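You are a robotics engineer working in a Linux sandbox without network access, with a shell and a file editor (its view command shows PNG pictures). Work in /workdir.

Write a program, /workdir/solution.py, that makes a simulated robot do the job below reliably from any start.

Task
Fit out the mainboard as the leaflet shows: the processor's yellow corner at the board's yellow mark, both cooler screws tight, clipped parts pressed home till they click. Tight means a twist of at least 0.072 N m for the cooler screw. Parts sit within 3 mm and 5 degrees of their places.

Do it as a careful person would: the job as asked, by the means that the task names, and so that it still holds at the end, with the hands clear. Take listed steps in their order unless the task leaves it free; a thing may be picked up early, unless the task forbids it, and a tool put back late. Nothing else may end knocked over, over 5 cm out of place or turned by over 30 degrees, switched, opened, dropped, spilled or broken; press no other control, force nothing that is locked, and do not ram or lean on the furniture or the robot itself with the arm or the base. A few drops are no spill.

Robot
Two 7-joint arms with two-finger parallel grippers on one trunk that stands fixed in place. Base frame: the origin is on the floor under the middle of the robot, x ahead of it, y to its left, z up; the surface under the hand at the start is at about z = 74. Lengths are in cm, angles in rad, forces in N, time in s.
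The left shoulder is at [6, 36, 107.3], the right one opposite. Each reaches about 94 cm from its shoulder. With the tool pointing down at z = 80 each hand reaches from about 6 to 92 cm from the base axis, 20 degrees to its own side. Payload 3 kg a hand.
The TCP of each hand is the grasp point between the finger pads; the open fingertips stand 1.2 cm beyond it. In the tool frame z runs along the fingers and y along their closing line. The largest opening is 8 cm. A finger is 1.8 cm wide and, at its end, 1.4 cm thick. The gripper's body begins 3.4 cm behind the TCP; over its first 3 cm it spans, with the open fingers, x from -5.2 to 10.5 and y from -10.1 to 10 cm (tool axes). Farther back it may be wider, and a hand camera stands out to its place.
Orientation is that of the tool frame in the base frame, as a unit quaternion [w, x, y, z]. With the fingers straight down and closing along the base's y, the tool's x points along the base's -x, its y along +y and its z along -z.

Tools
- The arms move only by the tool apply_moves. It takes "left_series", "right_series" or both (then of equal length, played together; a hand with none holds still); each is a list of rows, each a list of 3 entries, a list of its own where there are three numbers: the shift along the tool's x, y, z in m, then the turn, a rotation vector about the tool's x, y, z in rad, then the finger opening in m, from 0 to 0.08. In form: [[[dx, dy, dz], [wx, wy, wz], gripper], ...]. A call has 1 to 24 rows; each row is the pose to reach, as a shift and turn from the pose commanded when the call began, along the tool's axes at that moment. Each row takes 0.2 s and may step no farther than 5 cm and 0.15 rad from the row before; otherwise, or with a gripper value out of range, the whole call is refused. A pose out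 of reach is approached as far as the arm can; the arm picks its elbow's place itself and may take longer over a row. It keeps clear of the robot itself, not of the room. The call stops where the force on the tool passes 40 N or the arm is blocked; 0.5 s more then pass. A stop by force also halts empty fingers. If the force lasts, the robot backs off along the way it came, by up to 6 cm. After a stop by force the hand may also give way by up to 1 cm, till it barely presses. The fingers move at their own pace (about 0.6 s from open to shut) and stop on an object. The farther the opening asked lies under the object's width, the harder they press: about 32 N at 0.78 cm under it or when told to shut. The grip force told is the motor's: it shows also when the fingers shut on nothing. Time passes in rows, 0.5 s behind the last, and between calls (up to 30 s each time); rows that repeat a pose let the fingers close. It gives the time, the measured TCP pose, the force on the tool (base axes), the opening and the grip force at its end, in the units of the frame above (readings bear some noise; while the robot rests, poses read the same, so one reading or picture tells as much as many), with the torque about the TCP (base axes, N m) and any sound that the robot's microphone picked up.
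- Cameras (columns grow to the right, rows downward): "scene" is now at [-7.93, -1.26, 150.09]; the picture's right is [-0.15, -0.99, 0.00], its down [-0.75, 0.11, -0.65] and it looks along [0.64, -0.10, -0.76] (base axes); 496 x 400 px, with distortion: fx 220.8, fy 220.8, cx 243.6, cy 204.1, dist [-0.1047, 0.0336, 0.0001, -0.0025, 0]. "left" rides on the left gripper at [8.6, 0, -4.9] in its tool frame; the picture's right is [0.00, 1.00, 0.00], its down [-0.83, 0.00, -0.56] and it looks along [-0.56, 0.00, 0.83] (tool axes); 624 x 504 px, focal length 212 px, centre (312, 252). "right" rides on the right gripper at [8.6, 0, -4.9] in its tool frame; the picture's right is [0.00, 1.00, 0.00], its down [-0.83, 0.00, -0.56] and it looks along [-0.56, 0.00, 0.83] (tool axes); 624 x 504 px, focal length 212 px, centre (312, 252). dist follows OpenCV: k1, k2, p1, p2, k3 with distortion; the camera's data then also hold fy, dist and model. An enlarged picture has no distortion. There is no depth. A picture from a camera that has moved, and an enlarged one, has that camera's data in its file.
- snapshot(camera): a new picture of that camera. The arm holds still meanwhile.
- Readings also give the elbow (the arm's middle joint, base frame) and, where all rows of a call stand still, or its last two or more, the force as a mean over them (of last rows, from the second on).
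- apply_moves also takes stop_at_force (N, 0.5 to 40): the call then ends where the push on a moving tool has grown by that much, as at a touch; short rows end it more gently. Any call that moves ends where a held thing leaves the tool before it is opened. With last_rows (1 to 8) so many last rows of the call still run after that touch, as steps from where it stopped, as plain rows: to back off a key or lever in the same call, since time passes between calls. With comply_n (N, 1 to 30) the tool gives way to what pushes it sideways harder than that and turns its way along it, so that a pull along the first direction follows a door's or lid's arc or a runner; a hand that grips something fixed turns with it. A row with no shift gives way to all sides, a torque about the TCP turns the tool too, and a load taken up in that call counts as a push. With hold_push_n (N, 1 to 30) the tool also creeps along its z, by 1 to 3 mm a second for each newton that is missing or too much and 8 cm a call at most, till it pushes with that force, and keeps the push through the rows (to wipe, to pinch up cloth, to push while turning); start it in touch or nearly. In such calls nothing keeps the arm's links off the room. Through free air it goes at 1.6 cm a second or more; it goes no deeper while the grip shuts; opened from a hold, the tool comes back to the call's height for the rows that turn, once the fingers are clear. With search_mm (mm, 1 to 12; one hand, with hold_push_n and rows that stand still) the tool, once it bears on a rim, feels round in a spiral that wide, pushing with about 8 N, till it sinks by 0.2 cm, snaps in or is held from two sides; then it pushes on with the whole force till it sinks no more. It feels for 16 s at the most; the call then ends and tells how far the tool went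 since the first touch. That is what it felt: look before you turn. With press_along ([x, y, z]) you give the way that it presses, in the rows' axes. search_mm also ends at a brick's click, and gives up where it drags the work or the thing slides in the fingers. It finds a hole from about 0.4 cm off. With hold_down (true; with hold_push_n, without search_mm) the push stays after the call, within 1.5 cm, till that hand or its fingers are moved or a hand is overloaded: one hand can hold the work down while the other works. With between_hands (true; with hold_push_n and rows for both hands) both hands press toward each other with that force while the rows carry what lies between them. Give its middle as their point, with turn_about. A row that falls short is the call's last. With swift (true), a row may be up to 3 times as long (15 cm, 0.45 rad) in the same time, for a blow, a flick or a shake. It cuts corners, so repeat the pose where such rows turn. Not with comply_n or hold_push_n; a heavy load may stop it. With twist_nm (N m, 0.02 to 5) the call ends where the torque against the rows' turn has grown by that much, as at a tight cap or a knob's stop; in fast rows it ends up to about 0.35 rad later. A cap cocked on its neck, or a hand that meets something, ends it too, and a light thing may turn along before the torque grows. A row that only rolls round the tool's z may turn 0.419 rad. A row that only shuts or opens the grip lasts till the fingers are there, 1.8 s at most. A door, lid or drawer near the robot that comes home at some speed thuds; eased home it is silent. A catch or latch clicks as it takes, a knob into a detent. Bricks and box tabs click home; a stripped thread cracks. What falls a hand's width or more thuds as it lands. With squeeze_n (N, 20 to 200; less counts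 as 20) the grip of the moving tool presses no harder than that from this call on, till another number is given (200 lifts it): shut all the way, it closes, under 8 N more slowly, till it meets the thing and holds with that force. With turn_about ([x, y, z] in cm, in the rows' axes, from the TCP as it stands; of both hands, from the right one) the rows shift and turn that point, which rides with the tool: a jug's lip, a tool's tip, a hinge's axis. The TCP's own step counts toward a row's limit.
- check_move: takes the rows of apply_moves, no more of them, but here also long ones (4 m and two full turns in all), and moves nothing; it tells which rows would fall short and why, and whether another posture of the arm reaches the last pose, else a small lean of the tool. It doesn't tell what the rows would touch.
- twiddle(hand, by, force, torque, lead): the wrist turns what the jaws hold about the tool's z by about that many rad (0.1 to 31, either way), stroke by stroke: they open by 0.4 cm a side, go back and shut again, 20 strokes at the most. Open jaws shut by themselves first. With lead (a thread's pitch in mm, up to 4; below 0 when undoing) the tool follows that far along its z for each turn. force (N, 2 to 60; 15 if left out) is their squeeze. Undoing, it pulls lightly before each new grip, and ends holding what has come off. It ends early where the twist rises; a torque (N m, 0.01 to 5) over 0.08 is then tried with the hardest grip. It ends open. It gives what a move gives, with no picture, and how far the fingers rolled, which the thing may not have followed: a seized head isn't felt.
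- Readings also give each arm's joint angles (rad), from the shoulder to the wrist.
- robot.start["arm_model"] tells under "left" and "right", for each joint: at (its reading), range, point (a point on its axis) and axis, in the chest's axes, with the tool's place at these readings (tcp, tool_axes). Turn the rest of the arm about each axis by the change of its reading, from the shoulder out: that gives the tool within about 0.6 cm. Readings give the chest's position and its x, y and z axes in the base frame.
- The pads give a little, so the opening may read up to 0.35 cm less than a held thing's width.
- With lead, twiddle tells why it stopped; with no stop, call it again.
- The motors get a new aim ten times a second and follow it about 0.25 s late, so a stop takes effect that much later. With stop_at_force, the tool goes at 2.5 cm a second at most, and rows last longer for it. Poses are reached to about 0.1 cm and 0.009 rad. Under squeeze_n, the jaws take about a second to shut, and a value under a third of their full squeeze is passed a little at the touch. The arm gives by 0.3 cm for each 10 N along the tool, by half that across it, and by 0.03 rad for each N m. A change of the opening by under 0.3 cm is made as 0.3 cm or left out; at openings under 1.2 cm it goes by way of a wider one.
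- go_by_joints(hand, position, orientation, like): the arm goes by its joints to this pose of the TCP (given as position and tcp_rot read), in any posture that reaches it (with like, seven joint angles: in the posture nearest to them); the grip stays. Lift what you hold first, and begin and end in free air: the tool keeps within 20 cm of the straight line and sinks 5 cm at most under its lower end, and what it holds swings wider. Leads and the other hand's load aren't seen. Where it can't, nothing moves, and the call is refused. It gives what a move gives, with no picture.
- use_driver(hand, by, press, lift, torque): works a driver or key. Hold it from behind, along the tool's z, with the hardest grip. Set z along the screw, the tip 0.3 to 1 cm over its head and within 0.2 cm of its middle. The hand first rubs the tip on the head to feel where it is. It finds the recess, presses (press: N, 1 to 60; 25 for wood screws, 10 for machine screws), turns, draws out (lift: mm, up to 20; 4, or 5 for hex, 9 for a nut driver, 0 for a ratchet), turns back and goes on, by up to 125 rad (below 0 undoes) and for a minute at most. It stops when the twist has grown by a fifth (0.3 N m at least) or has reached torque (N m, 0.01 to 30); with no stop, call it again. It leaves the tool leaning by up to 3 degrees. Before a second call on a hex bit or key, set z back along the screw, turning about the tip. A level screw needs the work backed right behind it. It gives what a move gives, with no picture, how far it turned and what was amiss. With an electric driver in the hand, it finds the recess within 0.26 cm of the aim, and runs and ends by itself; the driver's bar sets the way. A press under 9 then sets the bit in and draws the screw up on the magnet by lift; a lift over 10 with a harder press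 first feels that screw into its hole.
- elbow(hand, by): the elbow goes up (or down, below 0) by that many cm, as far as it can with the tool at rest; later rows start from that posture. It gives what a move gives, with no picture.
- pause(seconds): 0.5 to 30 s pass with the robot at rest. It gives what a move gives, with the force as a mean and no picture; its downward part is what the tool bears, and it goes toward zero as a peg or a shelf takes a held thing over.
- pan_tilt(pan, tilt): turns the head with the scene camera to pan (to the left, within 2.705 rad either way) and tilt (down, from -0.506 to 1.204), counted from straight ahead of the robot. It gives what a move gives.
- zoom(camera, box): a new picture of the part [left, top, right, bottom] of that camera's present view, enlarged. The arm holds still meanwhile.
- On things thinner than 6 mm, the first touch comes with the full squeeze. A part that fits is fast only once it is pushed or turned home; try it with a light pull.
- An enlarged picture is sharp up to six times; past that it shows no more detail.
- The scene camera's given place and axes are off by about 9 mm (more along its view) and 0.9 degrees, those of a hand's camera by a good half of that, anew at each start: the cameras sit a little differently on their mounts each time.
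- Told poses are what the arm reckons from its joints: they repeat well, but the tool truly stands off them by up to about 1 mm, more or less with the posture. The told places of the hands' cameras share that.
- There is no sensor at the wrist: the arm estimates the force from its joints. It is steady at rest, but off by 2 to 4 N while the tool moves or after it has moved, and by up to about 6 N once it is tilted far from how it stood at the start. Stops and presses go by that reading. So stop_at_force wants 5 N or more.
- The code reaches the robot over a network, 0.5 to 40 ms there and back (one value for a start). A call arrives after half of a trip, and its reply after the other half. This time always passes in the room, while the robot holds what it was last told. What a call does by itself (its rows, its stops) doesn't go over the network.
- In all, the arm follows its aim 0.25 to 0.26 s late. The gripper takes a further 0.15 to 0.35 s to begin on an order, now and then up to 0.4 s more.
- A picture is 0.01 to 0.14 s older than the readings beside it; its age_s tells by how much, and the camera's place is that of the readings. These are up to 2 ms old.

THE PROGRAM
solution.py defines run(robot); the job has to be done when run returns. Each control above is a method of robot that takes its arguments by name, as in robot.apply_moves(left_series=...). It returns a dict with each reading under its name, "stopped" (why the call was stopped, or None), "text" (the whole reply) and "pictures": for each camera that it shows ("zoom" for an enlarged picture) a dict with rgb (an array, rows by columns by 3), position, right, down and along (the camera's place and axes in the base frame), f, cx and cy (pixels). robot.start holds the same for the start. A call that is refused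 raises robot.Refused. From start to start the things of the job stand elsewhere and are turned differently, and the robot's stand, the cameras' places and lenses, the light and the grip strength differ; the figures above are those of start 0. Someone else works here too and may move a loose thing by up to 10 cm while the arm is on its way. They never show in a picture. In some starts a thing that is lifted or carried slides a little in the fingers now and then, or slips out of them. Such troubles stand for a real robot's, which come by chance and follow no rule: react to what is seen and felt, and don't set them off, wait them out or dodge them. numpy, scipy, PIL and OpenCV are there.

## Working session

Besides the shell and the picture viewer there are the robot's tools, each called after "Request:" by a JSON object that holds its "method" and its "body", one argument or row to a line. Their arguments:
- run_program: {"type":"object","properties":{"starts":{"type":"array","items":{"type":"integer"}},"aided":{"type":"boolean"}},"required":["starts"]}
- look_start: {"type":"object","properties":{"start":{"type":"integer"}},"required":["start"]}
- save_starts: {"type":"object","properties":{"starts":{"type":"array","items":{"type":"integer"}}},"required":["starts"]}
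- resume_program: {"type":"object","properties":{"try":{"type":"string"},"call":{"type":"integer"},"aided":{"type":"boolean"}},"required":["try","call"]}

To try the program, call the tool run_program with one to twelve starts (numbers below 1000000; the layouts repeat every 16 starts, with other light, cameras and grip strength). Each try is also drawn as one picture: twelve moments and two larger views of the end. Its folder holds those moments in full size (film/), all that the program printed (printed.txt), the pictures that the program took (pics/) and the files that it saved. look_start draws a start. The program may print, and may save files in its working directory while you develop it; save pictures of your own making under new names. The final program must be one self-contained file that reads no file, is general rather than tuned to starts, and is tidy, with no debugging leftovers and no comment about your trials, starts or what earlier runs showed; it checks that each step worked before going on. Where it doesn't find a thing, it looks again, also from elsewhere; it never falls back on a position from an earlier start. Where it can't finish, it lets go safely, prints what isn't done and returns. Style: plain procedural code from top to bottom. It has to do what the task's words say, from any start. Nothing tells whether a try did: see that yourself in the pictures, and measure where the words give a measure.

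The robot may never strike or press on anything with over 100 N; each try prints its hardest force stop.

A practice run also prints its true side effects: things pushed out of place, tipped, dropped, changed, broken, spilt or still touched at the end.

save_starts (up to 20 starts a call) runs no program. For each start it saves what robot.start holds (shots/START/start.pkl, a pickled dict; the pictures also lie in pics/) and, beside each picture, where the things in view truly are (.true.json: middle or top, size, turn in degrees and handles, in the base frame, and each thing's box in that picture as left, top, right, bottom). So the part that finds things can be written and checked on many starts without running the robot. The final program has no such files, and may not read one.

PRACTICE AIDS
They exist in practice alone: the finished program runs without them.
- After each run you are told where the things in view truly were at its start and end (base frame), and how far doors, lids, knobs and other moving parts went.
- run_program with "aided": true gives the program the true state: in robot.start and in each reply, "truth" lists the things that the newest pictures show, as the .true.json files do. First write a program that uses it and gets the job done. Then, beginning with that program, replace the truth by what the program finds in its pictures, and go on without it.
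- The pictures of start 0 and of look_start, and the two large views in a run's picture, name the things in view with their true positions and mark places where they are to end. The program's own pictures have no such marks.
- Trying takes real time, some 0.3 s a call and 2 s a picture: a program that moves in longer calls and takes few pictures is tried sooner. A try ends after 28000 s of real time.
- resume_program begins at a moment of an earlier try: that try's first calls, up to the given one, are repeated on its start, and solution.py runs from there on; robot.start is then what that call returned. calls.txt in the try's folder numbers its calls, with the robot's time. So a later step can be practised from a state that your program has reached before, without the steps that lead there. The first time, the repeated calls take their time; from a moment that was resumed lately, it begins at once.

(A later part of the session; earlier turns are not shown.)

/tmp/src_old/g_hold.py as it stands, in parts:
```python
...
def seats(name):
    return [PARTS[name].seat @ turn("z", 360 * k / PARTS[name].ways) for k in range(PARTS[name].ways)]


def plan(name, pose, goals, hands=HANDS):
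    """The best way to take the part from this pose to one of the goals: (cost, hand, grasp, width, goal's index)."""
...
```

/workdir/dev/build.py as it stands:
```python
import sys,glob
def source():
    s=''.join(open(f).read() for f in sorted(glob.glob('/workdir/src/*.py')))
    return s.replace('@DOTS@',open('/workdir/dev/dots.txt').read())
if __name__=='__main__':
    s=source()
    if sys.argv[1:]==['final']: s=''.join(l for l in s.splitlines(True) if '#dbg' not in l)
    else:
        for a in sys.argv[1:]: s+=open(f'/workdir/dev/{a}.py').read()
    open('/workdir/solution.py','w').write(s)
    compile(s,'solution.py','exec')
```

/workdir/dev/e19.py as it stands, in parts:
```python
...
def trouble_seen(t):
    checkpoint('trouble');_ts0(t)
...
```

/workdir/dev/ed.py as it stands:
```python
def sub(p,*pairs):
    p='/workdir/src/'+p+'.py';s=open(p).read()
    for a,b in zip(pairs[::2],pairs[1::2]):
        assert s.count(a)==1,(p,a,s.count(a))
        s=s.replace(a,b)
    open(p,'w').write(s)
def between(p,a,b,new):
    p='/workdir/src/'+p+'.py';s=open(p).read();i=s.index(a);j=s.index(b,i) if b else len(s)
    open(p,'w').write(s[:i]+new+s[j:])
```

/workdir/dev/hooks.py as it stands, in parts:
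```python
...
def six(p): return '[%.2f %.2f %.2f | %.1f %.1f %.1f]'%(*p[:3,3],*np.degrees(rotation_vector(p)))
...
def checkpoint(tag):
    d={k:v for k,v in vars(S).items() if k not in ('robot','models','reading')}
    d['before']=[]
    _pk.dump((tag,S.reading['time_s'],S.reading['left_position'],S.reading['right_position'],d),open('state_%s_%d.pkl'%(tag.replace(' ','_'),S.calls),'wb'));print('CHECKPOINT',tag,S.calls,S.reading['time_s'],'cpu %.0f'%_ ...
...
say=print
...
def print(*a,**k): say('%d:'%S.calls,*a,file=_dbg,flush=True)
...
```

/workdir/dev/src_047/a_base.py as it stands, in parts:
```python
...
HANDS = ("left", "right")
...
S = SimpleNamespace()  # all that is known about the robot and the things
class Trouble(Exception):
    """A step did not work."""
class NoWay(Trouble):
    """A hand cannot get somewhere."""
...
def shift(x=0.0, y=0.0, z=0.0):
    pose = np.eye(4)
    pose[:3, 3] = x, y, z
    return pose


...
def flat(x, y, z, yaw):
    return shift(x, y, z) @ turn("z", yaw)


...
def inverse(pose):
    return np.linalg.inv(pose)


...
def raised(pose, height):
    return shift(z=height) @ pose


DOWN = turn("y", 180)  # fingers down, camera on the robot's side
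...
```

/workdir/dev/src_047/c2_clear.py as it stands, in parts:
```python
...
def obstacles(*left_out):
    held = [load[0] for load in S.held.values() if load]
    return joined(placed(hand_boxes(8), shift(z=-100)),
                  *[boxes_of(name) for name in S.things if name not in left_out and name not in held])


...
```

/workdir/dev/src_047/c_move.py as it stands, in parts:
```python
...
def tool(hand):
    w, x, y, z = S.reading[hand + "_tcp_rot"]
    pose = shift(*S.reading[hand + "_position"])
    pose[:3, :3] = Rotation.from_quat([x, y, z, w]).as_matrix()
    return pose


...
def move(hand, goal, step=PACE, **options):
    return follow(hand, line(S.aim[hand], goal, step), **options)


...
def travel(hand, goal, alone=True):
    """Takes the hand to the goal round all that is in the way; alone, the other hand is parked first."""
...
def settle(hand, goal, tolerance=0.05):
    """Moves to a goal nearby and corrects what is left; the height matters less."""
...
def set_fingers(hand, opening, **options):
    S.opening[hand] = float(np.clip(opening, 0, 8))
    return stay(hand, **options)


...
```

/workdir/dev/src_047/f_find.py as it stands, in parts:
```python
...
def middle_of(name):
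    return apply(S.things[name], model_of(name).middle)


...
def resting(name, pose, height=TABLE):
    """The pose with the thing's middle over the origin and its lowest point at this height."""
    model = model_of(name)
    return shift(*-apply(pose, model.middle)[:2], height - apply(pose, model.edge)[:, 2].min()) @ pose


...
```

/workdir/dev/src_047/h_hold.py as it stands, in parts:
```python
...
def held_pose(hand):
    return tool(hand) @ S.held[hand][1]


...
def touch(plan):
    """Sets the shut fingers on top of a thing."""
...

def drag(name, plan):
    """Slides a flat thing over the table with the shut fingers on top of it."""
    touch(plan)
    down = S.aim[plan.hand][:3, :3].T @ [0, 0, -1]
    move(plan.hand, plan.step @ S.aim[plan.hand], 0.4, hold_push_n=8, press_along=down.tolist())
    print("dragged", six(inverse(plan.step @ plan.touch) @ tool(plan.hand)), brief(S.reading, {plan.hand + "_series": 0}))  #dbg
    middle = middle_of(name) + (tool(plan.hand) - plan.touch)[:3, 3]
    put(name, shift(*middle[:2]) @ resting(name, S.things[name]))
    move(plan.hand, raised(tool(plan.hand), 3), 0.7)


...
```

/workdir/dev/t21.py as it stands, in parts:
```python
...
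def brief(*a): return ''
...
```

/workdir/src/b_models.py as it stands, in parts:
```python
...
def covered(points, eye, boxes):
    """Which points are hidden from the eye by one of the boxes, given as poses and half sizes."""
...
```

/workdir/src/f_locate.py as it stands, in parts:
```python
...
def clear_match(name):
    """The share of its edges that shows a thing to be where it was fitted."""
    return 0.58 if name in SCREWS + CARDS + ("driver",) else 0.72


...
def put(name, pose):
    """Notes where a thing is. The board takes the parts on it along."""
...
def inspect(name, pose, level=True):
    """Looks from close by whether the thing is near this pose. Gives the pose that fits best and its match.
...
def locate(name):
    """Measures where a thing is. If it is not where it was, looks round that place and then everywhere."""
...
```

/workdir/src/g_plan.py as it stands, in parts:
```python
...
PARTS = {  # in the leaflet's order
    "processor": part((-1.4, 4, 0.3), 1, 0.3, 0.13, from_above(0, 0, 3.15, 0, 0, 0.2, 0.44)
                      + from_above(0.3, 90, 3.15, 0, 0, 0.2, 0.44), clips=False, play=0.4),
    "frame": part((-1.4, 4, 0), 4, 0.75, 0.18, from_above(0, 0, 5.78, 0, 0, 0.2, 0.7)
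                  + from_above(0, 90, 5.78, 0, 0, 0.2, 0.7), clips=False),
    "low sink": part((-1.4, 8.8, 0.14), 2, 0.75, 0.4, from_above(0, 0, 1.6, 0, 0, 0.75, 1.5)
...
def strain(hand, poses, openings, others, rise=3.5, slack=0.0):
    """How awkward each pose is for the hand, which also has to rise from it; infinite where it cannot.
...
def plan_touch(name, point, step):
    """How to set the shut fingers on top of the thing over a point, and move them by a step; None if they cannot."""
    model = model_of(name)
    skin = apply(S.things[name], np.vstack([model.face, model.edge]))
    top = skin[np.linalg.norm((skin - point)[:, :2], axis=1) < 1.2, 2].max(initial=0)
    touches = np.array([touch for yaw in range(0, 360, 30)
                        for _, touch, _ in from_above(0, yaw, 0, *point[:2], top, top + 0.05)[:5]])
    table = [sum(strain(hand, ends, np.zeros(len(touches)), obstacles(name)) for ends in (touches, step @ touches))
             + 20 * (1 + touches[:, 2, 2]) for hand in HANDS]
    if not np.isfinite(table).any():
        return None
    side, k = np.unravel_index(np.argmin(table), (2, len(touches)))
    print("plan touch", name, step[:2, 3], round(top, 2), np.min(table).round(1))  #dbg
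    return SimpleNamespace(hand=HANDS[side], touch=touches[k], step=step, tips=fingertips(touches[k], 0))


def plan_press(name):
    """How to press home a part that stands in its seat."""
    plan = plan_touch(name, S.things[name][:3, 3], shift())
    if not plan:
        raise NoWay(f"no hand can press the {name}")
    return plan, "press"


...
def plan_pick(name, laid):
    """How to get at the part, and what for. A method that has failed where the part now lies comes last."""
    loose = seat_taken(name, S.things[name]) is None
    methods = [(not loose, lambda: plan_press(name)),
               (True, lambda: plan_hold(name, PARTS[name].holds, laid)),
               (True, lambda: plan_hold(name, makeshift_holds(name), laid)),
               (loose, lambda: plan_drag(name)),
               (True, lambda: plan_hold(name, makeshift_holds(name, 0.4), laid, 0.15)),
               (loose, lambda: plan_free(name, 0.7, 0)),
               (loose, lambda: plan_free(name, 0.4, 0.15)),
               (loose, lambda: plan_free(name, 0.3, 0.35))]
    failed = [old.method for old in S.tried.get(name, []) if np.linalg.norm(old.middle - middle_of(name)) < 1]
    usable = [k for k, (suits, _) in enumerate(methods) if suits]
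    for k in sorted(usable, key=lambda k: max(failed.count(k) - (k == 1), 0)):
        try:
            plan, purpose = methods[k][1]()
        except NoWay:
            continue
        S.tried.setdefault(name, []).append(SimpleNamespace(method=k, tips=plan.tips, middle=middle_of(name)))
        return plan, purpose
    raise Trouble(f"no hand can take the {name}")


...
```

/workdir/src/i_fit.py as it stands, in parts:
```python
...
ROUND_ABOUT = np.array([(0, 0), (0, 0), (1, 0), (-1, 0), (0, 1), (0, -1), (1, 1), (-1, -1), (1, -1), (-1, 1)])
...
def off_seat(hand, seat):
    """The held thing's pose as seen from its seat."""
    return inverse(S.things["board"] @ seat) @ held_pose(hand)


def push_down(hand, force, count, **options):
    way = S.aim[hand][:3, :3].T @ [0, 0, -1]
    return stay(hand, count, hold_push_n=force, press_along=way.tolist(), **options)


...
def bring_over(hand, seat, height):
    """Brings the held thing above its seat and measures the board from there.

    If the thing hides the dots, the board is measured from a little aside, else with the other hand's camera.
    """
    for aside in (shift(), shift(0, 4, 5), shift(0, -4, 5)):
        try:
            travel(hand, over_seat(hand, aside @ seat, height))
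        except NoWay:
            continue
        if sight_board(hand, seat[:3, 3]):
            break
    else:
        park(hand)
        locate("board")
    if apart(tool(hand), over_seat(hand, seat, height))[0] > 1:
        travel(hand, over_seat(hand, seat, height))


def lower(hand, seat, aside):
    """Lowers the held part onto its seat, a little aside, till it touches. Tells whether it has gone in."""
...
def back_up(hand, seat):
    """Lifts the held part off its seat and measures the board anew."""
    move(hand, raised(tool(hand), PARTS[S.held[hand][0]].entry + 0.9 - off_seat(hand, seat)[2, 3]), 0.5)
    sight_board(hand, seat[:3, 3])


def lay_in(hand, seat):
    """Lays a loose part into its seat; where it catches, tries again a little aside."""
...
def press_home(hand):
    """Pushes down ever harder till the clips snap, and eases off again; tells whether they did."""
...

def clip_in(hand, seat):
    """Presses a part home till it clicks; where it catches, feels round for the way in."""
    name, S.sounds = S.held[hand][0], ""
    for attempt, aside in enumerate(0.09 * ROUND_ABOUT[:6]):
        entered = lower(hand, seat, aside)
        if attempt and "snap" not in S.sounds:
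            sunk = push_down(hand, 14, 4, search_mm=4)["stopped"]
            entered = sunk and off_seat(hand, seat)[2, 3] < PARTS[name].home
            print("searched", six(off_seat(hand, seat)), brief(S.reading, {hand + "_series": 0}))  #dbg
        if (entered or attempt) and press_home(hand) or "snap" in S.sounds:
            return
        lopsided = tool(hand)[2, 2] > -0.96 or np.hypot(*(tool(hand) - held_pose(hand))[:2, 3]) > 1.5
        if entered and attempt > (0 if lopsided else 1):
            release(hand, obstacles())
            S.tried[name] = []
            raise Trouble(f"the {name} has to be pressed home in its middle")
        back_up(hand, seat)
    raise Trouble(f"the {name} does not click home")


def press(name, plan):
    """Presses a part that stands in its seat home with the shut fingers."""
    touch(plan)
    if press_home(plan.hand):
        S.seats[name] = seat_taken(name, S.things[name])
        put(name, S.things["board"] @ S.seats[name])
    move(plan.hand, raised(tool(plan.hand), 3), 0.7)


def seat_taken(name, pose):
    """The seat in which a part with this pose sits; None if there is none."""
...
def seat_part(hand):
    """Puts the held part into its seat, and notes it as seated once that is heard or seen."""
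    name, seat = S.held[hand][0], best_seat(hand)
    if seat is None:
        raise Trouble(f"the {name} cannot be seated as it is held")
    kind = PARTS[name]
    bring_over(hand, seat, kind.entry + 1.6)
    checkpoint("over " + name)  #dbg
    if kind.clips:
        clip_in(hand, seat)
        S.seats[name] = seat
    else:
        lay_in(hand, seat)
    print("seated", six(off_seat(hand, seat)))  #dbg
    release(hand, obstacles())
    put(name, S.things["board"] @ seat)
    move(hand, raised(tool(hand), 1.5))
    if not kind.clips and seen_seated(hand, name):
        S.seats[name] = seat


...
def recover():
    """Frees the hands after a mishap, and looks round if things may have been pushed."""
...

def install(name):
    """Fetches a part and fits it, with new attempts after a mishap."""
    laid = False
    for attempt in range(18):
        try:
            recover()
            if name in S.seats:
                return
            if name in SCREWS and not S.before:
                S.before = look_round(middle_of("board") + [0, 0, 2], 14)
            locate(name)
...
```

View /tmp/a.png

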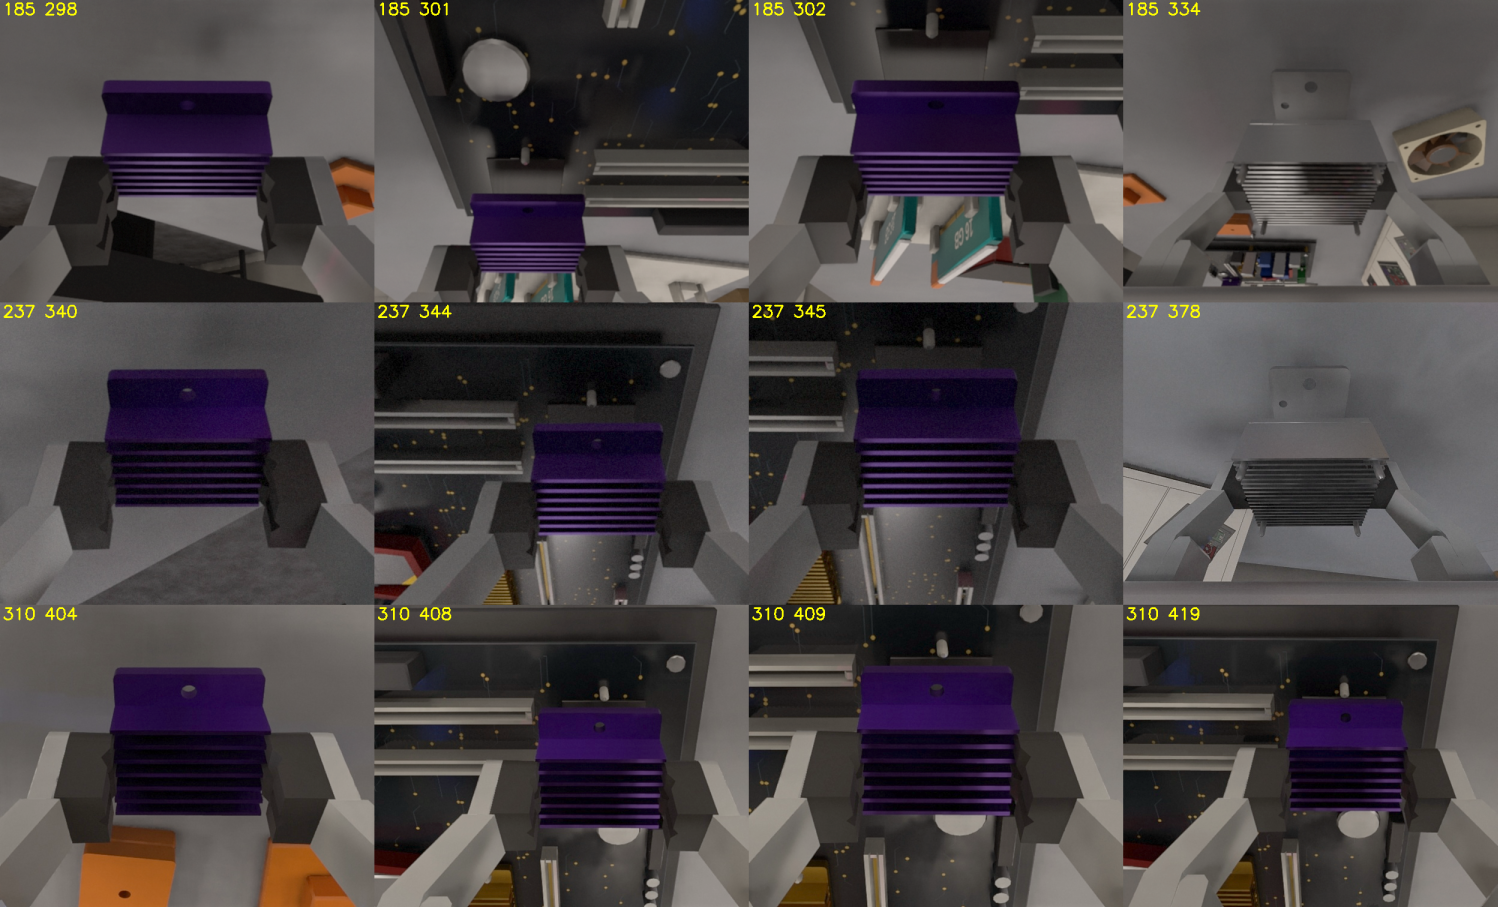

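```bash
cd /workdir && python3 - <<'EOF'
exec(open('dev/ed.py').read())
between('i_fit','def clip_in','def press(name','''def clip_in(hand, seat):
    """Presses a part home till it clicks; where it catches, feels round for the way in.

    Tells whether it has clicked. If not, it stands in its seat and is to be pressed home from above.
    """
    name, S.sounds = S.held[hand][0], ""
    for attempt, aside in enumerate(0.09 * ROUND_ABOUT[:6]):
        entered = lower(hand, seat, aside)
        if attempt and "snap" not in S.sounds:
            sunk = push_down(hand, 14, 4, search_mm=4)["stopped"]
            entered = sunk and off_seat(hand, seat)[2, 3] < PARTS[name].home
            print("searched", six(off_seat(hand, seat)), brief(S.reading, {hand + "_series": 0}))  #dbg
        if entered and name == "drive sink" and "snap" not in S.sounds:  # any lower, a finger catches the frame
            move(hand, raised(tool(hand), 0.15))
            return False
        if (entered or attempt) and press_home(hand) or "snap" in S.sounds:
            return True
        lopsided = tool(hand)[2, 2] > -0.96 or np.hypot(*(tool(hand) - held_pose(hand))[:2, 3]) > 1.5
        if entered and attempt > (0 if lopsided else 1):
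            return False
        back_up(hand, seat)
    raise Trouble(f"the {name} does not click home")


''')
sub('i_fit','''    if kind.clips:
        clip_in(hand, seat)
        S.seats[name] = seat
    else:
        lay_in(hand, seat)
''','''    if not kind.clips:
        lay_in(hand, seat)
    elif clip_in(hand, seat):
        S.seats[name] = seat
    else:
        S.tried[name] = []
''')
sub('h_hold','''def drag(name, plan):
    """Slides a flat thing over the table with the shut fingers on top of it."""
    touch(plan)
    down = S.aim[plan.hand][:3, :3].T @ [0, 0, -1]
    move(plan.hand, plan.step @ S.aim[plan.hand], 0.4, hold_push_n=8, press_along=down.tolist())
    print("dragged", six(inverse(plan.step @ plan.touch) @ tool(plan.hand)), brief(S.reading, {plan.hand + "_series": 0}))  #dbg
    middle = middle_of(name) + (tool(plan.hand) - plan.touch)[:3, 3]
    put(name, shift(*middle[:2]) @ resting(name, S.things[name]))
    move(plan.hand, raised(tool(plan.hand), 3), 0.7)
''','''def wipe(plan):
    """Moves the shut fingers by the plan's step while they bear on a thing. Gives the way that they went."""
    touch(plan)
    down = S.aim[plan.hand][:3, :3].T @ [0, 0, -1]
    move(plan.hand, plan.step @ S.aim[plan.hand], 0.4, hold_push_n=8, press_along=down.tolist())
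    print("dragged", six(inverse(plan.step @ plan.touch) @ tool(plan.hand)), brief(S.reading, {plan.hand + "_series": 0}))  #dbg
    way = (tool(plan.hand) - plan.touch)[:3, 3]
    move(plan.hand, raised(tool(plan.hand), 3), 0.7)
    return way


def drag(name, plan):
    """Slides a flat thing over the table with the shut fingers on top of it."""
    middle = middle_of(name) + wipe(plan)
    put(name, shift(*middle[:2]) @ resting(name, S.things[name]))
''')
open('src/i_fit.py','a').write('''

def level_frame():
    """Looks at the frame once more before it is covered. A side that has ridden up on the socket is wiped down."""
    for _ in range(6):
        try:
            recover()
            pose, match = inspect("frame", S.things["frame"], level=False)
            if seat_taken("frame", pose) is not None:
                return
            if match > 0.8 * clear_match("frame"):
                put("frame", pose)
                sides = np.vstack([pose[:3, :2].T, -pose[:3, :2].T])
                outward = sides[sides[:, 2].argmax()] * [1, 1, 0]
                wipe(plan_touch("frame", middle_of("frame") + 2.4 * outward, shift(*0.4 * outward)))
        except Trouble as trouble:
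            print("Trying again:", trouble)
            trouble_seen(trouble)  #dbg
    del S.seats["frame"]
    install("frame")
''')
sub('k_run','''            install(name)
            checkpoint(name)  #dbg
''','''            if name == "cooler" and name not in S.seats:
                level_frame()
            install(name)
            checkpoint(name)  #dbg
''')
EOF
sed -n '/^def plan_drag/,/^def plan_pick/p' src/g_plan.py; sed -n '/^def fit(/,/^$/p' src/*.py;  sed -n '/^def look_at/,/^def [a-k,m-z]/p' src/e_look.py; sed -n '/^def obstacles/,/^$/p' src/*.py; sed -n '/^def misfit/,/^$/p' src/*.py
```

```text
def plan_drag(name):
    """How to slide a part that lies flat away from the things round it."""
    model, pose, others, middle = model_of(name), S.things[name], obstacles(name), middle_of(name)
    outline = apply(pose, model.edge)
    if middle[2] > TABLE + 2:
        raise NoWay(f"the {name} does not lie flat")
    steps = np.array([flat(0, 0, 0, yaw) @ shift(length) @ turn("z", -yaw) for yaw in range(0, 360, 20)
                      for length in np.arange(0, 12, 0.5)])
    gap = gaps(steps @ pose, model.cores, others, -np.inf).reshape(18, -1)
    room = gaps(steps @ shift(*middle[:2]) @ resting(name, pose), model.cores, others, -np.inf)
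    passable = np.minimum.accumulate(gap, 1).ravel() > min(gap[0, 0], 0) - 0.1
    inside = outline[:, 0].min() + steps[:, 0, 3] > min(S.table_edge + 3, outline[:, 0].min())
    costs = np.linalg.norm(steps[:, :2, 3], axis=1) / 8 - room.clip(None, 2.8)
    costs[~(passable & inside & (room > max(room[0], 0) + 0.6))] = np.inf
    for step in steps[np.argsort(costs)[:min(8, np.isfinite(costs).sum())]]:
        plan = plan_touch(name, middle, step)
        if plan:
            return plan, "drag"
    raise NoWay(f"the {name} cannot be slid clear")


def plan_pick(name, laid):
def fit(name, views, pose, doubt, freedom=LEVEL):
    """Fits a thing that is within about doubt cm of the pose to close views. Gives its pose and its match."""
    model = model_of(name)
    blurs = blurs_for(name, views, apply(pose, model.middle), doubt)
    starts = climb(name, views, jiggled(name, pose[None], 300, doubt, freedom)[0], blurs, freedom, count=8)[0][:3]
    spread = np.where(freedom, np.repeat([0.5, 0.5 / model.radius], 3), [0.02, 0.02, 0.04, 0.002, 0.002, 0.002])
    others = obstacles(name, "holder") if S.things else None
    fits = [refine(name, views, start, start, spread, shift(*apply(start, model.middle)), others, 3 * blurs[-1])
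            for start in [pose, *starts]]
    return max(fits, key=lambda found: found[1] + 0.06 * (found is fits[0]))

def look_at(target, distance, half, around=0, lean=0, hands=HANDS, name=None):
    """Looks at the target with the nearest hand that is free and gets there."""
    for hand in sorted(hands, key=lambda hand: np.linalg.norm(shoulder(hand) - target)):
        for pose in [] if S.held[hand] else view_poses(hand, target, distance, around * side_of(hand), lean, name)[:4]:
            try:
                travel(hand, pose)
                return photograph(hand, target, half)
            except NoWay:
                continue
    raise NoWay("no camera can be brought near")


def start_up(robot):
def obstacles(*left_out):
    held = [load[0] for load in S.held.values() if load]
    return joined(placed(hand_boxes(8), shift(z=-100)),
                  *[boxes_of(name) for name in S.things if name not in left_out and name not in held])

def misfit(name, poses, maps):
    """How far the thing in each pose would be sunk into the things under it, or float above them."""
    sunk, afloat = -clearance(name, poses, maps[0]), clearance(name, poses, maps[1])
    return np.clip(np.maximum(sunk - 0.15, afloat - 0.25), 0, 1)
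```

```bash
cd /workdir && python3 - <<'EOF'
exec(open('dev/ed.py').read())
sub('g_plan','''over a point, and move them by a step; None if they cannot."""''','''over a point, and move them by a step."""''',
'''    if not np.isfinite(table).any():
        return None
    side, k = np.unravel_index(np.argmin(table), (2, len(touches)))''','''    if not np.isfinite(table).any():
        raise NoWay(f"no hand can get at the top of the {name}")
    side, k = np.unravel_index(np.argmin(table), (2, len(touches)))''',
'''        plan = plan_touch(name, middle, step)
        if plan:
            return plan, "drag"
''','''        try:
            return plan_touch(name, middle, step), "drag"
        except NoWay:
            continue
''','''lambda: plan_press(name)),''','''lambda: (plan_touch(name, S.things[name][:3, 3], shift()), "press")),''')
between('g_plan','def plan_press','def plan_drag','')
sub('i_fit','''            recover()
            pose, match = inspect("frame", S.things["frame"], level=False)
            if seat_taken("frame", pose) is not None:
                return
''','''            locate("board")
            pose, match = inspect("frame", S.things["frame"], level=False)
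            if seat_taken("frame", pose) is not None:
                return
''')
EOF
sed -n '/^def level_frame/,$p' src/i_fit.py
cat > dev/e20.py <<'EOF'

# provoke the tilted frame: old way of seating the drive sink, deep and opening wide; stop after the cooler
MAX_TROUBLES=12
_ts0=trouble_seen
def trouble_seen(t):
    checkpoint('trouble');_ts0(t)
_lf0=level_frame
def _true(n):
    return [(t['centre'],t['yaw'],t['tilt']) for t in S.truth if t['name']==n]
def level_frame():
    _lf0();say('first check done',S.calls,_true('socket frame'),_true('processor'))
    for side in (-1,):
        for k in range(3):
            locate('board');b=S.things['board']
            plan=None
            for yaw in (0,180):
              for hand in HANDS:
                goal=b@flat(-2.5,-0.3,0.35+1.2,yaw)@DOWN
                goal=b@flat(-1.4,0.15,0.4+1.2,90+yaw)@DOWN
                if plan is None and np.isfinite(strain(hand,goal[None],np.zeros(1),obstacles('frame','drive sink'),slack=.5)[0]): plan=hand,goal
            if plan is None: say('cannot provoke');break
            hand,goal=plan
            goal=b@shift(2.3,0,0)@inverse(b)@goal
            set_fingers(hand,0);travel(hand,raised(goal,3));settle(hand,raised(goal,1.5),0.05)
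            move(hand,goal,0.3,stop_at_force=8)
            push=b@shift(0,0.35+0.1*k,0)@inverse(b)
            move(hand,push@goal,0.1);move(hand,raised(push@push@goal,1.0),0.15);move(hand,raised(push@goal,4),0.7)
            locate('board');say('provoked',S.calls,_true('socket frame'),_true('processor'))
            if _true('socket frame') and _true('socket frame')[0][2]>2: break
        _lf0();say('second check done',S.calls,_true('socket frame'),_true('processor'))
    install('cooler');locate('board');say(_true('processor cooler'),_true('socket frame'))
    raise Enough
EOF
python3 dev/build.py final && python3 dev/lint.py; python3 dev/build.py hooks e20
```

```text
def level_frame():
    """Looks at the frame once more before it is covered. A side that has ridden up on the socket is wiped down."""
    for _ in range(6):
        try:
            locate("board")
            pose, match = inspect("frame", S.things["frame"], level=False)
            if seat_taken("frame", pose) is not None:
                return
            if match > 0.8 * clear_match("frame"):
                put("frame", pose)
                sides = np.vstack([pose[:3, :2].T, -pose[:3, :2].T])
                outward = sides[sides[:, 2].argmax()] * [1, 1, 0]
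                wipe(plan_touch("frame", middle_of("frame") + 2.4 * outward, shift(*0.4 * outward)))
        except Trouble as trouble:
            print("Trying again:", trouble)
            trouble_seen(trouble)  #dbg
    del S.seats["frame"]
    install("frame")
undefined set()
unused {'__firstlineno__', '__qualname__', 'run', '__module__', '__static_attributes__', '__doc__'}
S ['aim', 'arms', 'balance', 'before', 'chest', 'doubt', 'held', 'idle', 'in_stand', 'lost', 'models', 'mount', 'opening', 'origin', 'plain', 'random', 'reading', 'rejected', 'resting', 'robot', 'seats', 'sounds', 'table_edge', 'things', 'tight', 'tried']
long []
```

Request:
{"method": "run_program", "body": {
  "starts": [310,185,237,307],
  "aided": true
}}

```text
start 310: the program ran to its end; ended at 855 s after 530 calls; force stops 0; side effects: none; picture: runs/051_start310/film.png
truly, at the start (base frame, cm): bare mainboard middle [51.4, -10.5, 76.1], turned -94.0 degrees; processor middle [48.6, 18.3, 75.7], turned -83.0 degrees; socket frame middle [32.2, 23.2, 74.4], turned 77.0 degrees; processor cooler middle [72.0, 20.0, 75.8], turned -75.0 degrees; tall regulator heat sink middle [62.9, 10.1, 75.1], turned 61.0 degrees; low regulator heat sink middle [46.6, 25.9, 74.7], turned -44.0 degrees; chipset heat sink middle [38.6, 10.5, 74.6], turned 8.0 degrees; drive heat sink middle [57.0, 26.0, 74.5], turned 141.0 degrees; cooler screw middle [65.9, 3.6, 74.4], turned 71.0 degrees; cooler screw middle [58.1, 15.4, 74.4], turned -132.0 degrees; cooler fan middle [47.3, 36.2, 74.7], turned -27.0 degrees; memory stick middle [41.4, -39.5, 76.3], turned -177.0 degrees; memory stick middle [45.8, -39.3, 76.3], turned -177.0 degrees; video card middle [56.6, -48.5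, 75.7], turned -20.0 degrees; network card middle [51.8, -39.5, 77.6], turned -87.0 degrees; cross screwdriver middle [71.6, -42.5, 84.1], turned -95.0 degrees
truly, at the end (base frame, cm): bare mainboard middle [51.7, -10.6, 76.1], turned -94.0 degrees; processor middle [55.8, -9.4, 76.1], turned -94.0 degrees; socket frame middle [55.8, -9.4, 76.0], turned -4.0 degrees; processor cooler middle [55.8, -9.4, 78.1], turned -94.0 degrees; tall regulator heat sink middle [56.7, -2.3, 76.9], turned 86.0 degrees; low regulator heat sink middle [60.6, -9.8, 76.5], turned -94.0 degrees; chipset heat sink middle [44.4, -18.1, 76.4], turned 86.0 degrees; drive heat sink middle [50.6, -6.9, 76.3], turned 86.0 degrees; cooler screw middle [65.9, 3.6, 74.4], turned 71.0 degrees; cooler screw middle [58.1, 15.4, 74.4], turned -132.0 degrees; cooler fan middle [47.3, 36.2, 74.7], turned -27.0 degrees; memory stick middle [41.4, -39.5, 76.3], turned -177.0 degrees; memory stick middle [45.8, -39.3, 76.3], turned -177.0 degrees; video card middle [56.6, -48.5, 75.7], turned -20.0 degrees; network card middle [51.8, -39.5, 77.6], turned -87.0 degrees; screw block middle [50.3, 9.5, 74.7], turned 0.0 degrees
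116 the frame is no longer where it was
first check done 395 [([55.5, -9.4, 76.0], -4.0, 0)] [([55.5, -9.4, 76.1], -94.0, 0)]
provoked 423 [([55.5, -9.4, 76.0], -4.0, 0)] [([55.5, -9.4, 76.1], -94.0, 0)]
provoked 451 [([55.6, -9.4, 76.0], -4.0, 0)] [([55.5, -9.4, 76.1], -94.0, 0)]
provoked 479 [([55.8, -9.4, 76.0], -4.0, 0)] [([55.8, -9.4, 76.1], -94.0, 0)]
second check done 488 [([55.8, -9.4, 76.0], -4.0, 0)] [([55.8, -9.4, 76.1], -94.0, 0)]
[([55.8, -9.4, 78.1], -94.0, 0)] [([55.8, -9.4, 76.0], -4.0, 0)]
enough

start 185: the program ran to its end; ended at 824 s after 511 calls; force stops 0; side effects: none; picture: runs/051_start185/film.png
truly, at the start (base frame, cm): bare mainboard middle [73.0, -0.8, 76.1], turned -90.0 degrees; processor middle [61.5, 27.1, 75.7], turned -78.0 degrees; socket frame middle [55.8, -11.0, 74.4], turned -61.0 degrees; processor cooler middle [81.9, 39.5, 75.8], turned -87.0 degrees; tall regulator heat sink middle [57.2, 16.8, 75.1], turned -136.0 degrees; low regulator heat sink middle [78.2, 51.8, 74.7], turned 176.0 degrees; chipset heat sink middle [64.9, 42.5, 74.6], turned 45.0 degrees; drive heat sink middle [56.6, 8.6, 74.5], turned 132.0 degrees; cooler fan middle [93.0, 36.7, 74.7], turned -149.0 degrees; memory stick middle [63.3, -25.9, 76.3], turned 166.0 degrees; memory stick middle [67.6, -27.0, 76.3], turned 166.0 degrees; video card middle [75.6, -38.8, 75.7], turned 152.0 degrees; network card middle [73.2, -29.0, 77.6], turned -104.0 degrees; processor rest middle [61.5, 27.1, 74.7], turned -78.0 degrees; screw block middle [70.3, 19.5, 74.7], turned 0.0 degrees; card holder middle [73.2, -29.4, 75.4], turned -104.0 degrees
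truly, at the end (base frame, cm): bare mainboard middle [74.4, -0.9, 76.1], turned -89.0 degrees; processor middle [78.4, 0.5, 76.1], turned -89.0 degrees; socket frame middle [78.4, 0.5, 76.0], turned -178.0 degrees; processor cooler middle [78.4, 0.5, 78.1], turned -89.0 degrees; tall regulator heat sink middle [78.7, 7.7, 76.9], turned -89.0 degrees; low regulator heat sink middle [83.2, 0.6, 76.5], turned -89.0 degrees; chipset heat sink middle [67.7, -9.0, 76.4], turned 91.0 degrees; drive heat sink middle [73.0, 2.7, 76.3], turned 91.0 degrees; cooler screw middle [73.6, 14.8, 74.4], turned -155.0 degrees; cooler screw middle [79.6, 30.8, 74.4], turned 127.0 degrees; cooler fan middle [93.0, 36.7, 74.7], turned -149.0 degrees; memory stick middle [63.3, -25.9, 76.3], turned 166.0 degrees; memory stick middle [67.6, -27.0, 76.3], turned 166.0 degrees; video card middle [75.6, -38.8, 75.7], turned 152.0 degrees; network card middle [73.2, -29.0, 77.6], turned -104.0 degrees; screw block middle [70.3, 19.5, 74.7], turned 0.0 degrees
truly, parts that move: way bar (green end pushed in: it drives in; red: o slides from -5 (shut) to 5 (open) mm: 5 at the start, 5 to 5 on the way, 5 at the end
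first check done 390 [([77.0, 0.6, 76.0], 180.0, 0)] [([77.0, 0.5, 76.1], -90.0, 0)]
provoked 416 [([77.3, 0.6, 76.0], -179.0, 0)] [([77.3, 0.5, 76.1], -90.0, 0)]
provoked 437 [([77.7, 0.5, 76.0], -179.0, 0)] [([77.7, 0.5, 76.1], -90.0, 0)]
provoked 458 [([78.4, 0.5, 76.0], -178.0, 0)] [([78.4, 0.5, 76.1], -89.0, 0)]
second check done 471 [([78.4, 0.5, 76.0], -178.0, 0)] [([78.4, 0.5, 76.1], -89.0, 0)]
[([78.4, 0.5, 78.1], -89.0, 0)] [([78.4, 0.5, 76.0], -178.0, 0)]
enough

start 237: the program ran to its end; ended at 624 s after 431 calls; force stops 0; side effects: none; picture: runs/051_start237/film.png
truly, at the start (base frame, cm): bare mainboard middle [64.4, -10.0, 76.1], turned 5.0 degrees; processor middle [55.6, 9.1, 75.7], turned -89.0 degrees; socket frame middle [67.9, 39.5, 74.4], turned -68.0 degrees; processor cooler middle [79.5, 15.5, 75.8], turned 21.0 degrees; tall regulator heat sink middle [60.2, 24.2, 75.1], turned -8.0 degrees; low regulator heat sink middle [78.7, 33.4, 74.7], turned 159.0 degrees; chipset heat sink middle [52.9, 21.0, 74.6], turned -47.0 degrees; drive heat sink middle [67.0, 18.3, 74.5], turned -93.0 degrees; cooler screw middle [58.2, 16.1, 74.4], turned 84.0 degrees; cooler screw middle [61.5, 17.7, 74.4], turned 105.0 degrees; cooler fan middle [54.6, 37.3, 74.7], turned 28.0 degrees; memory stick middle [50.1, -35.6, 76.3], turned -178.0 degrees; memory stick middle [54.5, -35.4, 76.3], turned -178.0 degrees; video card middle [74.6, -32.3, 75.5], turned 51.0 degrees; network card middle [60.5, -35.7, 77.6], turned -88.0 degrees; processor rest middle [55.6, 9.1, 74.7], turned -89.0 degrees
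truly, at the end (base frame, cm): bare mainboard middle [64.3, -9.1, 76.1], turned 5.0 degrees; processor middle [62.6, -5.3, 76.1], turned 5.0 degrees; socket frame middle [62.5, -5.3, 76.0], turned -84.0 degrees; processor cooler middle [62.6, -5.3, 78.1], turned 5.0 degrees; tall regulator heat sink middle [55.3, -5.6, 76.9], turned 5.0 degrees; low regulator heat sink middle [62.1, -0.5, 76.5], turned -174.0 degrees; chipset heat sink middle [72.9, -15.2, 76.4], turned -175.0 degrees; drive heat sink middle [60.8, -10.9, 76.3], turned -175.0 degrees; cooler screw middle [58.2, 16.1, 74.4], turned 84.0 degrees; cooler screw middle [61.5, 17.7, 74.4], turned 105.0 degrees; cooler fan middle [54.6, 37.3, 74.7], turned 28.0 degrees; memory stick middle [50.1, -35.6, 76.3], turned -178.0 degrees; memory stick middle [54.5, -35.4, 76.3], turned -178.0 degrees; video card middle [74.6, -32.3, 75.5], turned 51.0 degrees; network card middle [60.5, -35.7, 77.6], turned -88.0 degrees; screw block middle [65.3, 9.5, 74.7], turned 0.0 degrees
first check done 330 [([62.7, -6.1, 76.0], -85.0, 0)] [([62.7, -6.1, 76.1], 5.0, 0)]
provoked 348 [([62.7, -6.1, 76.0], -84.0, 0)] [([62.7, -6.1, 76.1], 5.0, 0)]
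provoked 363 [([62.6, -5.8, 76.0], -84.0, 0)] [([62.6, -5.8, 76.1], 5.0, 0)]
provoked 378 [([62.5, -5.3, 76.0], -84.0, 0)] [([62.6, -5.3, 76.1], 5.0, 0)]
second check done 387 [([62.5, -5.3, 76.0], -84.0, 0)] [([62.6, -5.3, 76.1], 5.0, 0)]
[([62.6, -5.3, 78.1], 5.0, 0)] [([62.5, -5.3, 76.0], -84.0, 0)]
enough

start 307: the program ran to its end; ended at 766 s after 504 calls; force stops 0; side effects: none; picture: runs/051_start307/film.png
truly, at the start (base frame, cm): bare mainboard middle [51.9, -14.4, 76.1], turned 1.0 degrees; processor middle [42.2, 8.2, 75.7], turned -100.0 degrees; socket frame middle [52.7, 17.6, 74.4], turned -77.0 degrees; processor cooler middle [72.5, 8.0, 75.8], turned -72.0 degrees; tall regulator heat sink middle [47.9, 36.4, 75.1], turned 63.0 degrees; low regulator heat sink middle [66.7, 22.9, 74.7], turned -32.0 degrees; chipset heat sink middle [39.9, 21.2, 74.6], turned 83.0 degrees; drive heat sink middle [72.7, -15.4, 74.5], turned -84.0 degrees; cooler screw middle [61.1, 11.5, 74.4], turned 6.0 degrees; cooler screw middle [44.4, 1.4, 74.4], turned -96.0 degrees; cooler fan middle [89.4, 14.9, 74.7], turned -86.0 degrees; memory stick middle [42.2, -45.3, 76.3], turned -166.0 degrees; memory stick middle [46.5, -44.2, 76.3], turned -166.0 degrees; video card middle [66.9, -34.7, 75.4], turned -37.0 degrees; network card middle [52.4, -43.2, 77.6], turned -76.0 degrees; screw block middle [55.3, 4.5, 74.7], turned 0.0 degrees
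truly, at the end (base frame, cm): bare mainboard middle [51.9, -13.9, 76.1], turned 1.0 degrees; processor middle [50.5, -9.9, 76.1], turned 1.0 degrees; socket frame middle [50.5, -9.9, 76.0], turned 1.0 degrees; processor cooler middle [50.5, -9.9, 78.1], turned -179.0 degrees; tall regulator heat sink middle [43.3, -9.6, 76.9], turned 1.0 degrees; low regulator heat sink middle [50.4, -5.1, 76.5], turned -179.0 degrees; chipset heat sink middle [60.0, -20.5, 76.4], turned 1.0 degrees; drive heat sink middle [48.4, -15.3, 76.3], turned -179.0 degrees; cooler screw middle [61.1, 11.5, 74.4], turned 6.0 degrees; cooler screw middle [44.4, 1.4, 74.4], turned -96.0 degrees; cooler fan middle [89.4, 14.9, 74.7], turned -86.0 degrees; memory stick middle [42.2, -45.3, 76.3], turned -166.0 degrees; memory stick middle [46.5, -44.2, 76.3], turned -166.0 degrees; video card middle [66.9, -34.7, 75.4], turned -37.0 degrees; network card middle [52.4, -43.2, 77.6], turned -76.0 degrees; screw block middle [55.3, 4.5, 74.7], turned 0.0 degrees
190 the tall sink is no longer where it was
first check done 400 [([50.5, -10.4, 76.0], 1.0, 0)] [([50.5, -10.4, 76.1], 1.0, 0)]
provoked 417 [([50.5, -10.4, 76.0], 1.0, 0)] [([50.5, -10.4, 76.1], 1.0, 0)]
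provoked 432 [([50.5, -10.2, 76.0], 1.0, 0)] [([50.5, -10.2, 76.1], 1.0, 0)]
provoked 447 [([50.5, -9.9, 76.0], 1.0, 0)] [([50.5, -9.9, 76.1], 1.0, 0)]
second check done 456 [([50.5, -9.9, 76.0], 1.0, 0)] [([50.5, -9.9, 76.1], 1.0, 0)]
[([50.5, -9.9, 78.1], -179.0, 0)] [([50.5, -9.9, 76.0], 1.0, 0)]
enough
```

```bash
cd /workdir; for r in 310 185 237 307; do echo == $r; awk '/pick drive sink/{p=1} p' runs/051_start$r/debug.txt | grep -E "inspect (frame|drive)|lowered|searched|plan touch|heard: snap|seated|dragged|Trying" | grep -v "apply_moves" | sed -E 's/tq\[[^]]*\]//' | cut -c1-150 | head -14; done; ls runs/050_start310/state_drive* runs/042_start237/state_drive_sink* runs/038_start185/state_drive_sink*; tail -3 runs/050_start310/calls.txt; sed -n 378,384p runs/050_start310/calls.txt
```

```text
== 310
314: lowered [0.01 0.02 0.16 | -0.1 0.1 -0.0]
315: seated [-0.00 -0.01 0.27 | -0.2 0.2 -0.0]
327: inspect drive sink (50.25 -6.80 75.71 y-94.2 t0.0) (50.24 -6.81 75.75 y-94.1 t0.0) 0.74 [1.241]
327: plan touch drive sink [0. 0.] 76.75 0.6
343: push (50.25 -6.77 77.99 y-180.0 t179.8) l f[-2.9,5.4,27.5]  w0.00 g28 | heard: snap
379: lowered [-0.04 0.02 0.18 | -0.3 -0.1 0.1]
382: push (44.02 -18.17 77.89 y-94.2 t171.2) r f[-0.2,-3.5,20.3]  w3.48 g36 | heard: snap
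383: seated [-0.00 -0.01 -0.03 | 0.1 -0.0 -0.1]
392: inspect frame (55.44 -9.38 75.60 y-4.2 t0.0) (55.47 -9.39 75.63 y-4.4 t0.1) 0.97 [1.435]
395: inspect frame (55.44 -9.38 75.60 y-4.2 t0.0) (55.48 -9.38 75.54 y-4.4 t0.4) 0.94 [1.457]
485: inspect frame (55.75 -9.42 75.58 y-4.0 t0.0) (55.81 -9.44 75.61 y-3.5 t0.1) 0.95 [1.42]
488: inspect frame (55.75 -9.42 75.58 y-4.0 t0.0) (55.82 -9.44 75.61 y-3.5 t0.1) 0.96 [1.444]
516: lowered [0.02 -0.05 -0.00 | -0.3 -0.1 0.1]
518: seated [0.02 -0.02 -0.01 | -0.1 -0.1 0.1]
== 185
303: lowered [0.02 -0.01 0.13 | -0.1 0.1 -0.1]
304: seated [0.00 0.00 0.26 | -0.2 0.0 -0.1]
315: inspect drive sink (71.63 2.75 75.71 y90.0 t0.0) (71.67 2.81 75.73 y89.7 t0.0) 0.65 [1.174]
318: inspect drive sink (71.63 2.75 75.71 y90.0 t0.0) (71.62 2.83 75.88 y89.8 t0.4) 0.85 [1.24]
318: plan touch drive sink [0. 0.] 76.89 0.5
330: push (71.63 2.77 77.89 y-180.0 t179.7) l f[-2.3,1.2,19.7]  w0.00 g22 | heard: snap
364: lowered [0.05 0.02 0.12 | 0.0 -0.1 0.0]
368: push (66.14 -8.96 77.72 y89.8 t167.7) l f[-1.4,2.7,14.4]  w3.49 g31 | heard: snap
370: seated [0.02 0.01 0.00 | 0.2 -0.2 0.1]
387: inspect frame (77.06 0.55 75.52 y89.9 t0.0) (77.01 0.58 75.62 y89.8 t0.1) 0.88 [1.354]
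390: inspect frame (77.06 0.55 75.52 y89.9 t0.0) (77.03 0.57 75.59 y89.9 t0.4) 0.92 [1.395]
468: inspect frame (78.47 0.48 75.58 y90.8 t0.0) (78.33 0.56 75.62 y91.5 t0.1) 0.85 [1.312]
471: inspect frame (78.47 0.48 75.58 y90.8 t0.0) (78.38 0.53 75.56 y91.7 t0.5) 0.7 [1.379]
498: lowered [-0.06 -0.00 -0.01 | -0.0 0.2 0.2]
== 237
255: lowered [0.01 -0.03 0.14 | -0.1 -0.1 -0.0]
256: seated [0.02 -0.05 0.14 | -0.1 0.0 -0.1]
267: inspect drive sink (60.95 -11.61 75.71 y4.8 t0.0) (60.94 -11.79 75.74 y4.6 t0.0) 0.74 [1.299]
267: plan touch drive sink [0. 0.] 76.74 0.5
281: push (60.91 -11.74 78.07 y90.0 t179.5) l f[-2.8,2.2,15.6]  w0.00 g22 | heard: snap
312: lowered [-0.03 -0.04 0.19 | 0.1 -0.2 0.1]
316: push (72.83 -16.17 77.57 y-175.1 t179.5) r f[-2.9,0.2,22.0]  w3.50 g28 | heard: snap
318: seated [0.01 -0.01 0.03 | 0.2 0.2 0.1]
327: inspect frame (62.69 -6.22 75.59 y4.7 t0.0) (62.67 -6.20 75.64 y4.9 t0.4) 0.91 [1.411]
330: inspect frame (62.69 -6.22 75.59 y4.7 t0.0) (62.66 -6.20 75.63 y4.9 t0.4) 0.92 [1.464]
384: inspect frame (62.52 -5.36 75.60 y5.3 t0.0) (62.54 -5.37 75.63 y5.9 t0.3) 0.9 [1.409]
387: inspect frame (62.52 -5.36 75.60 y5.3 t0.0) (62.52 -5.37 75.66 y5.9 t0.1) 0.83 [1.433]
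418: lowered [-0.04 -0.03 -0.03 | -0.1 0.0 0.2]
420: seated [-0.03 0.04 -0.03 | 0.0 0.0 0.2]
== 307
299: inspect drive sink (61.33 15.00 74.00 y0.0 t0.0) (61.29 15.12 74.01 y-0.0 t0.0) 0.98 [1.319]
319: lowered [-0.04 -0.01 0.14 | 0.2 0.1 0.1]
320: seated [-0.03 -0.02 0.26 | 0.2 0.1 0.1]
331: inspect drive sink (48.32 -15.89 75.75 y-179.5 t0.0) (48.45 -15.84 75.79 y-179.4 t0.0) 0.84 [1.302]
331: plan touch drive sink [0. 0.] 76.79 0.6
345: push (48.38 -15.83 77.96 y89.9 t179.8) l f[-3.2,3.6,23.0]  w0.00 g31 | heard: snap
383: lowered [0.02 0.05 0.15 | -0.2 -0.0 -0.2]
387: push (59.91 -21.21 77.77 y-179.9 t168.7) r f[-5.5,-2.4,20.6]  w3.47 g40 | heard: snap
388: seated [0.00 0.01 0.01 | -0.1 0.3 -0.2]
397: inspect frame (50.57 -10.42 75.61 y0.5 t0.0) (50.61 -10.42 75.63 y0.6 t0.1) 0.95 [1.434]
400: inspect frame (50.57 -10.42 75.61 y0.5 t0.0) (50.61 -10.42 75.63 y0.6 t0.2) 0.98 [1.453]
453: inspect frame (50.53 -9.90 75.62 y0.9 t0.0) (50.57 -9.85 75.62 y1.0 t0.2) 0.97 [1.441]
456: inspect frame (50.53 -9.90 75.62 y0.9 t0.0) (50.58 -9.86 75.58 y1.1 t0.4) 0.98 [1.462]
489: lowered [0.03 0.03 0.00 | 0.1 0.0 -0.1]
runs/038_start185/state_drive_sink_280.pkl
runs/042_start237/state_drive_sink_318.pkl
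runs/050_start310/state_drive_880.pkl
runs/050_start310/state_drive_895.pkl
runs/050_start310/state_drive_sink_1268.pkl
runs/050_start310/state_drive_sink_380.pkl
1268 1979.3 s apply_moves
1269 1982.7 s apply_moves
1270 1985.8 s apply_moves
378 582.8 s apply_moves
379 583.8 s apply_moves
380 584.5 s apply_moves
381 585.6 s elbow
382 588.3 s apply_moves
383 589.4 s pause
384 589.4 s zoom
```

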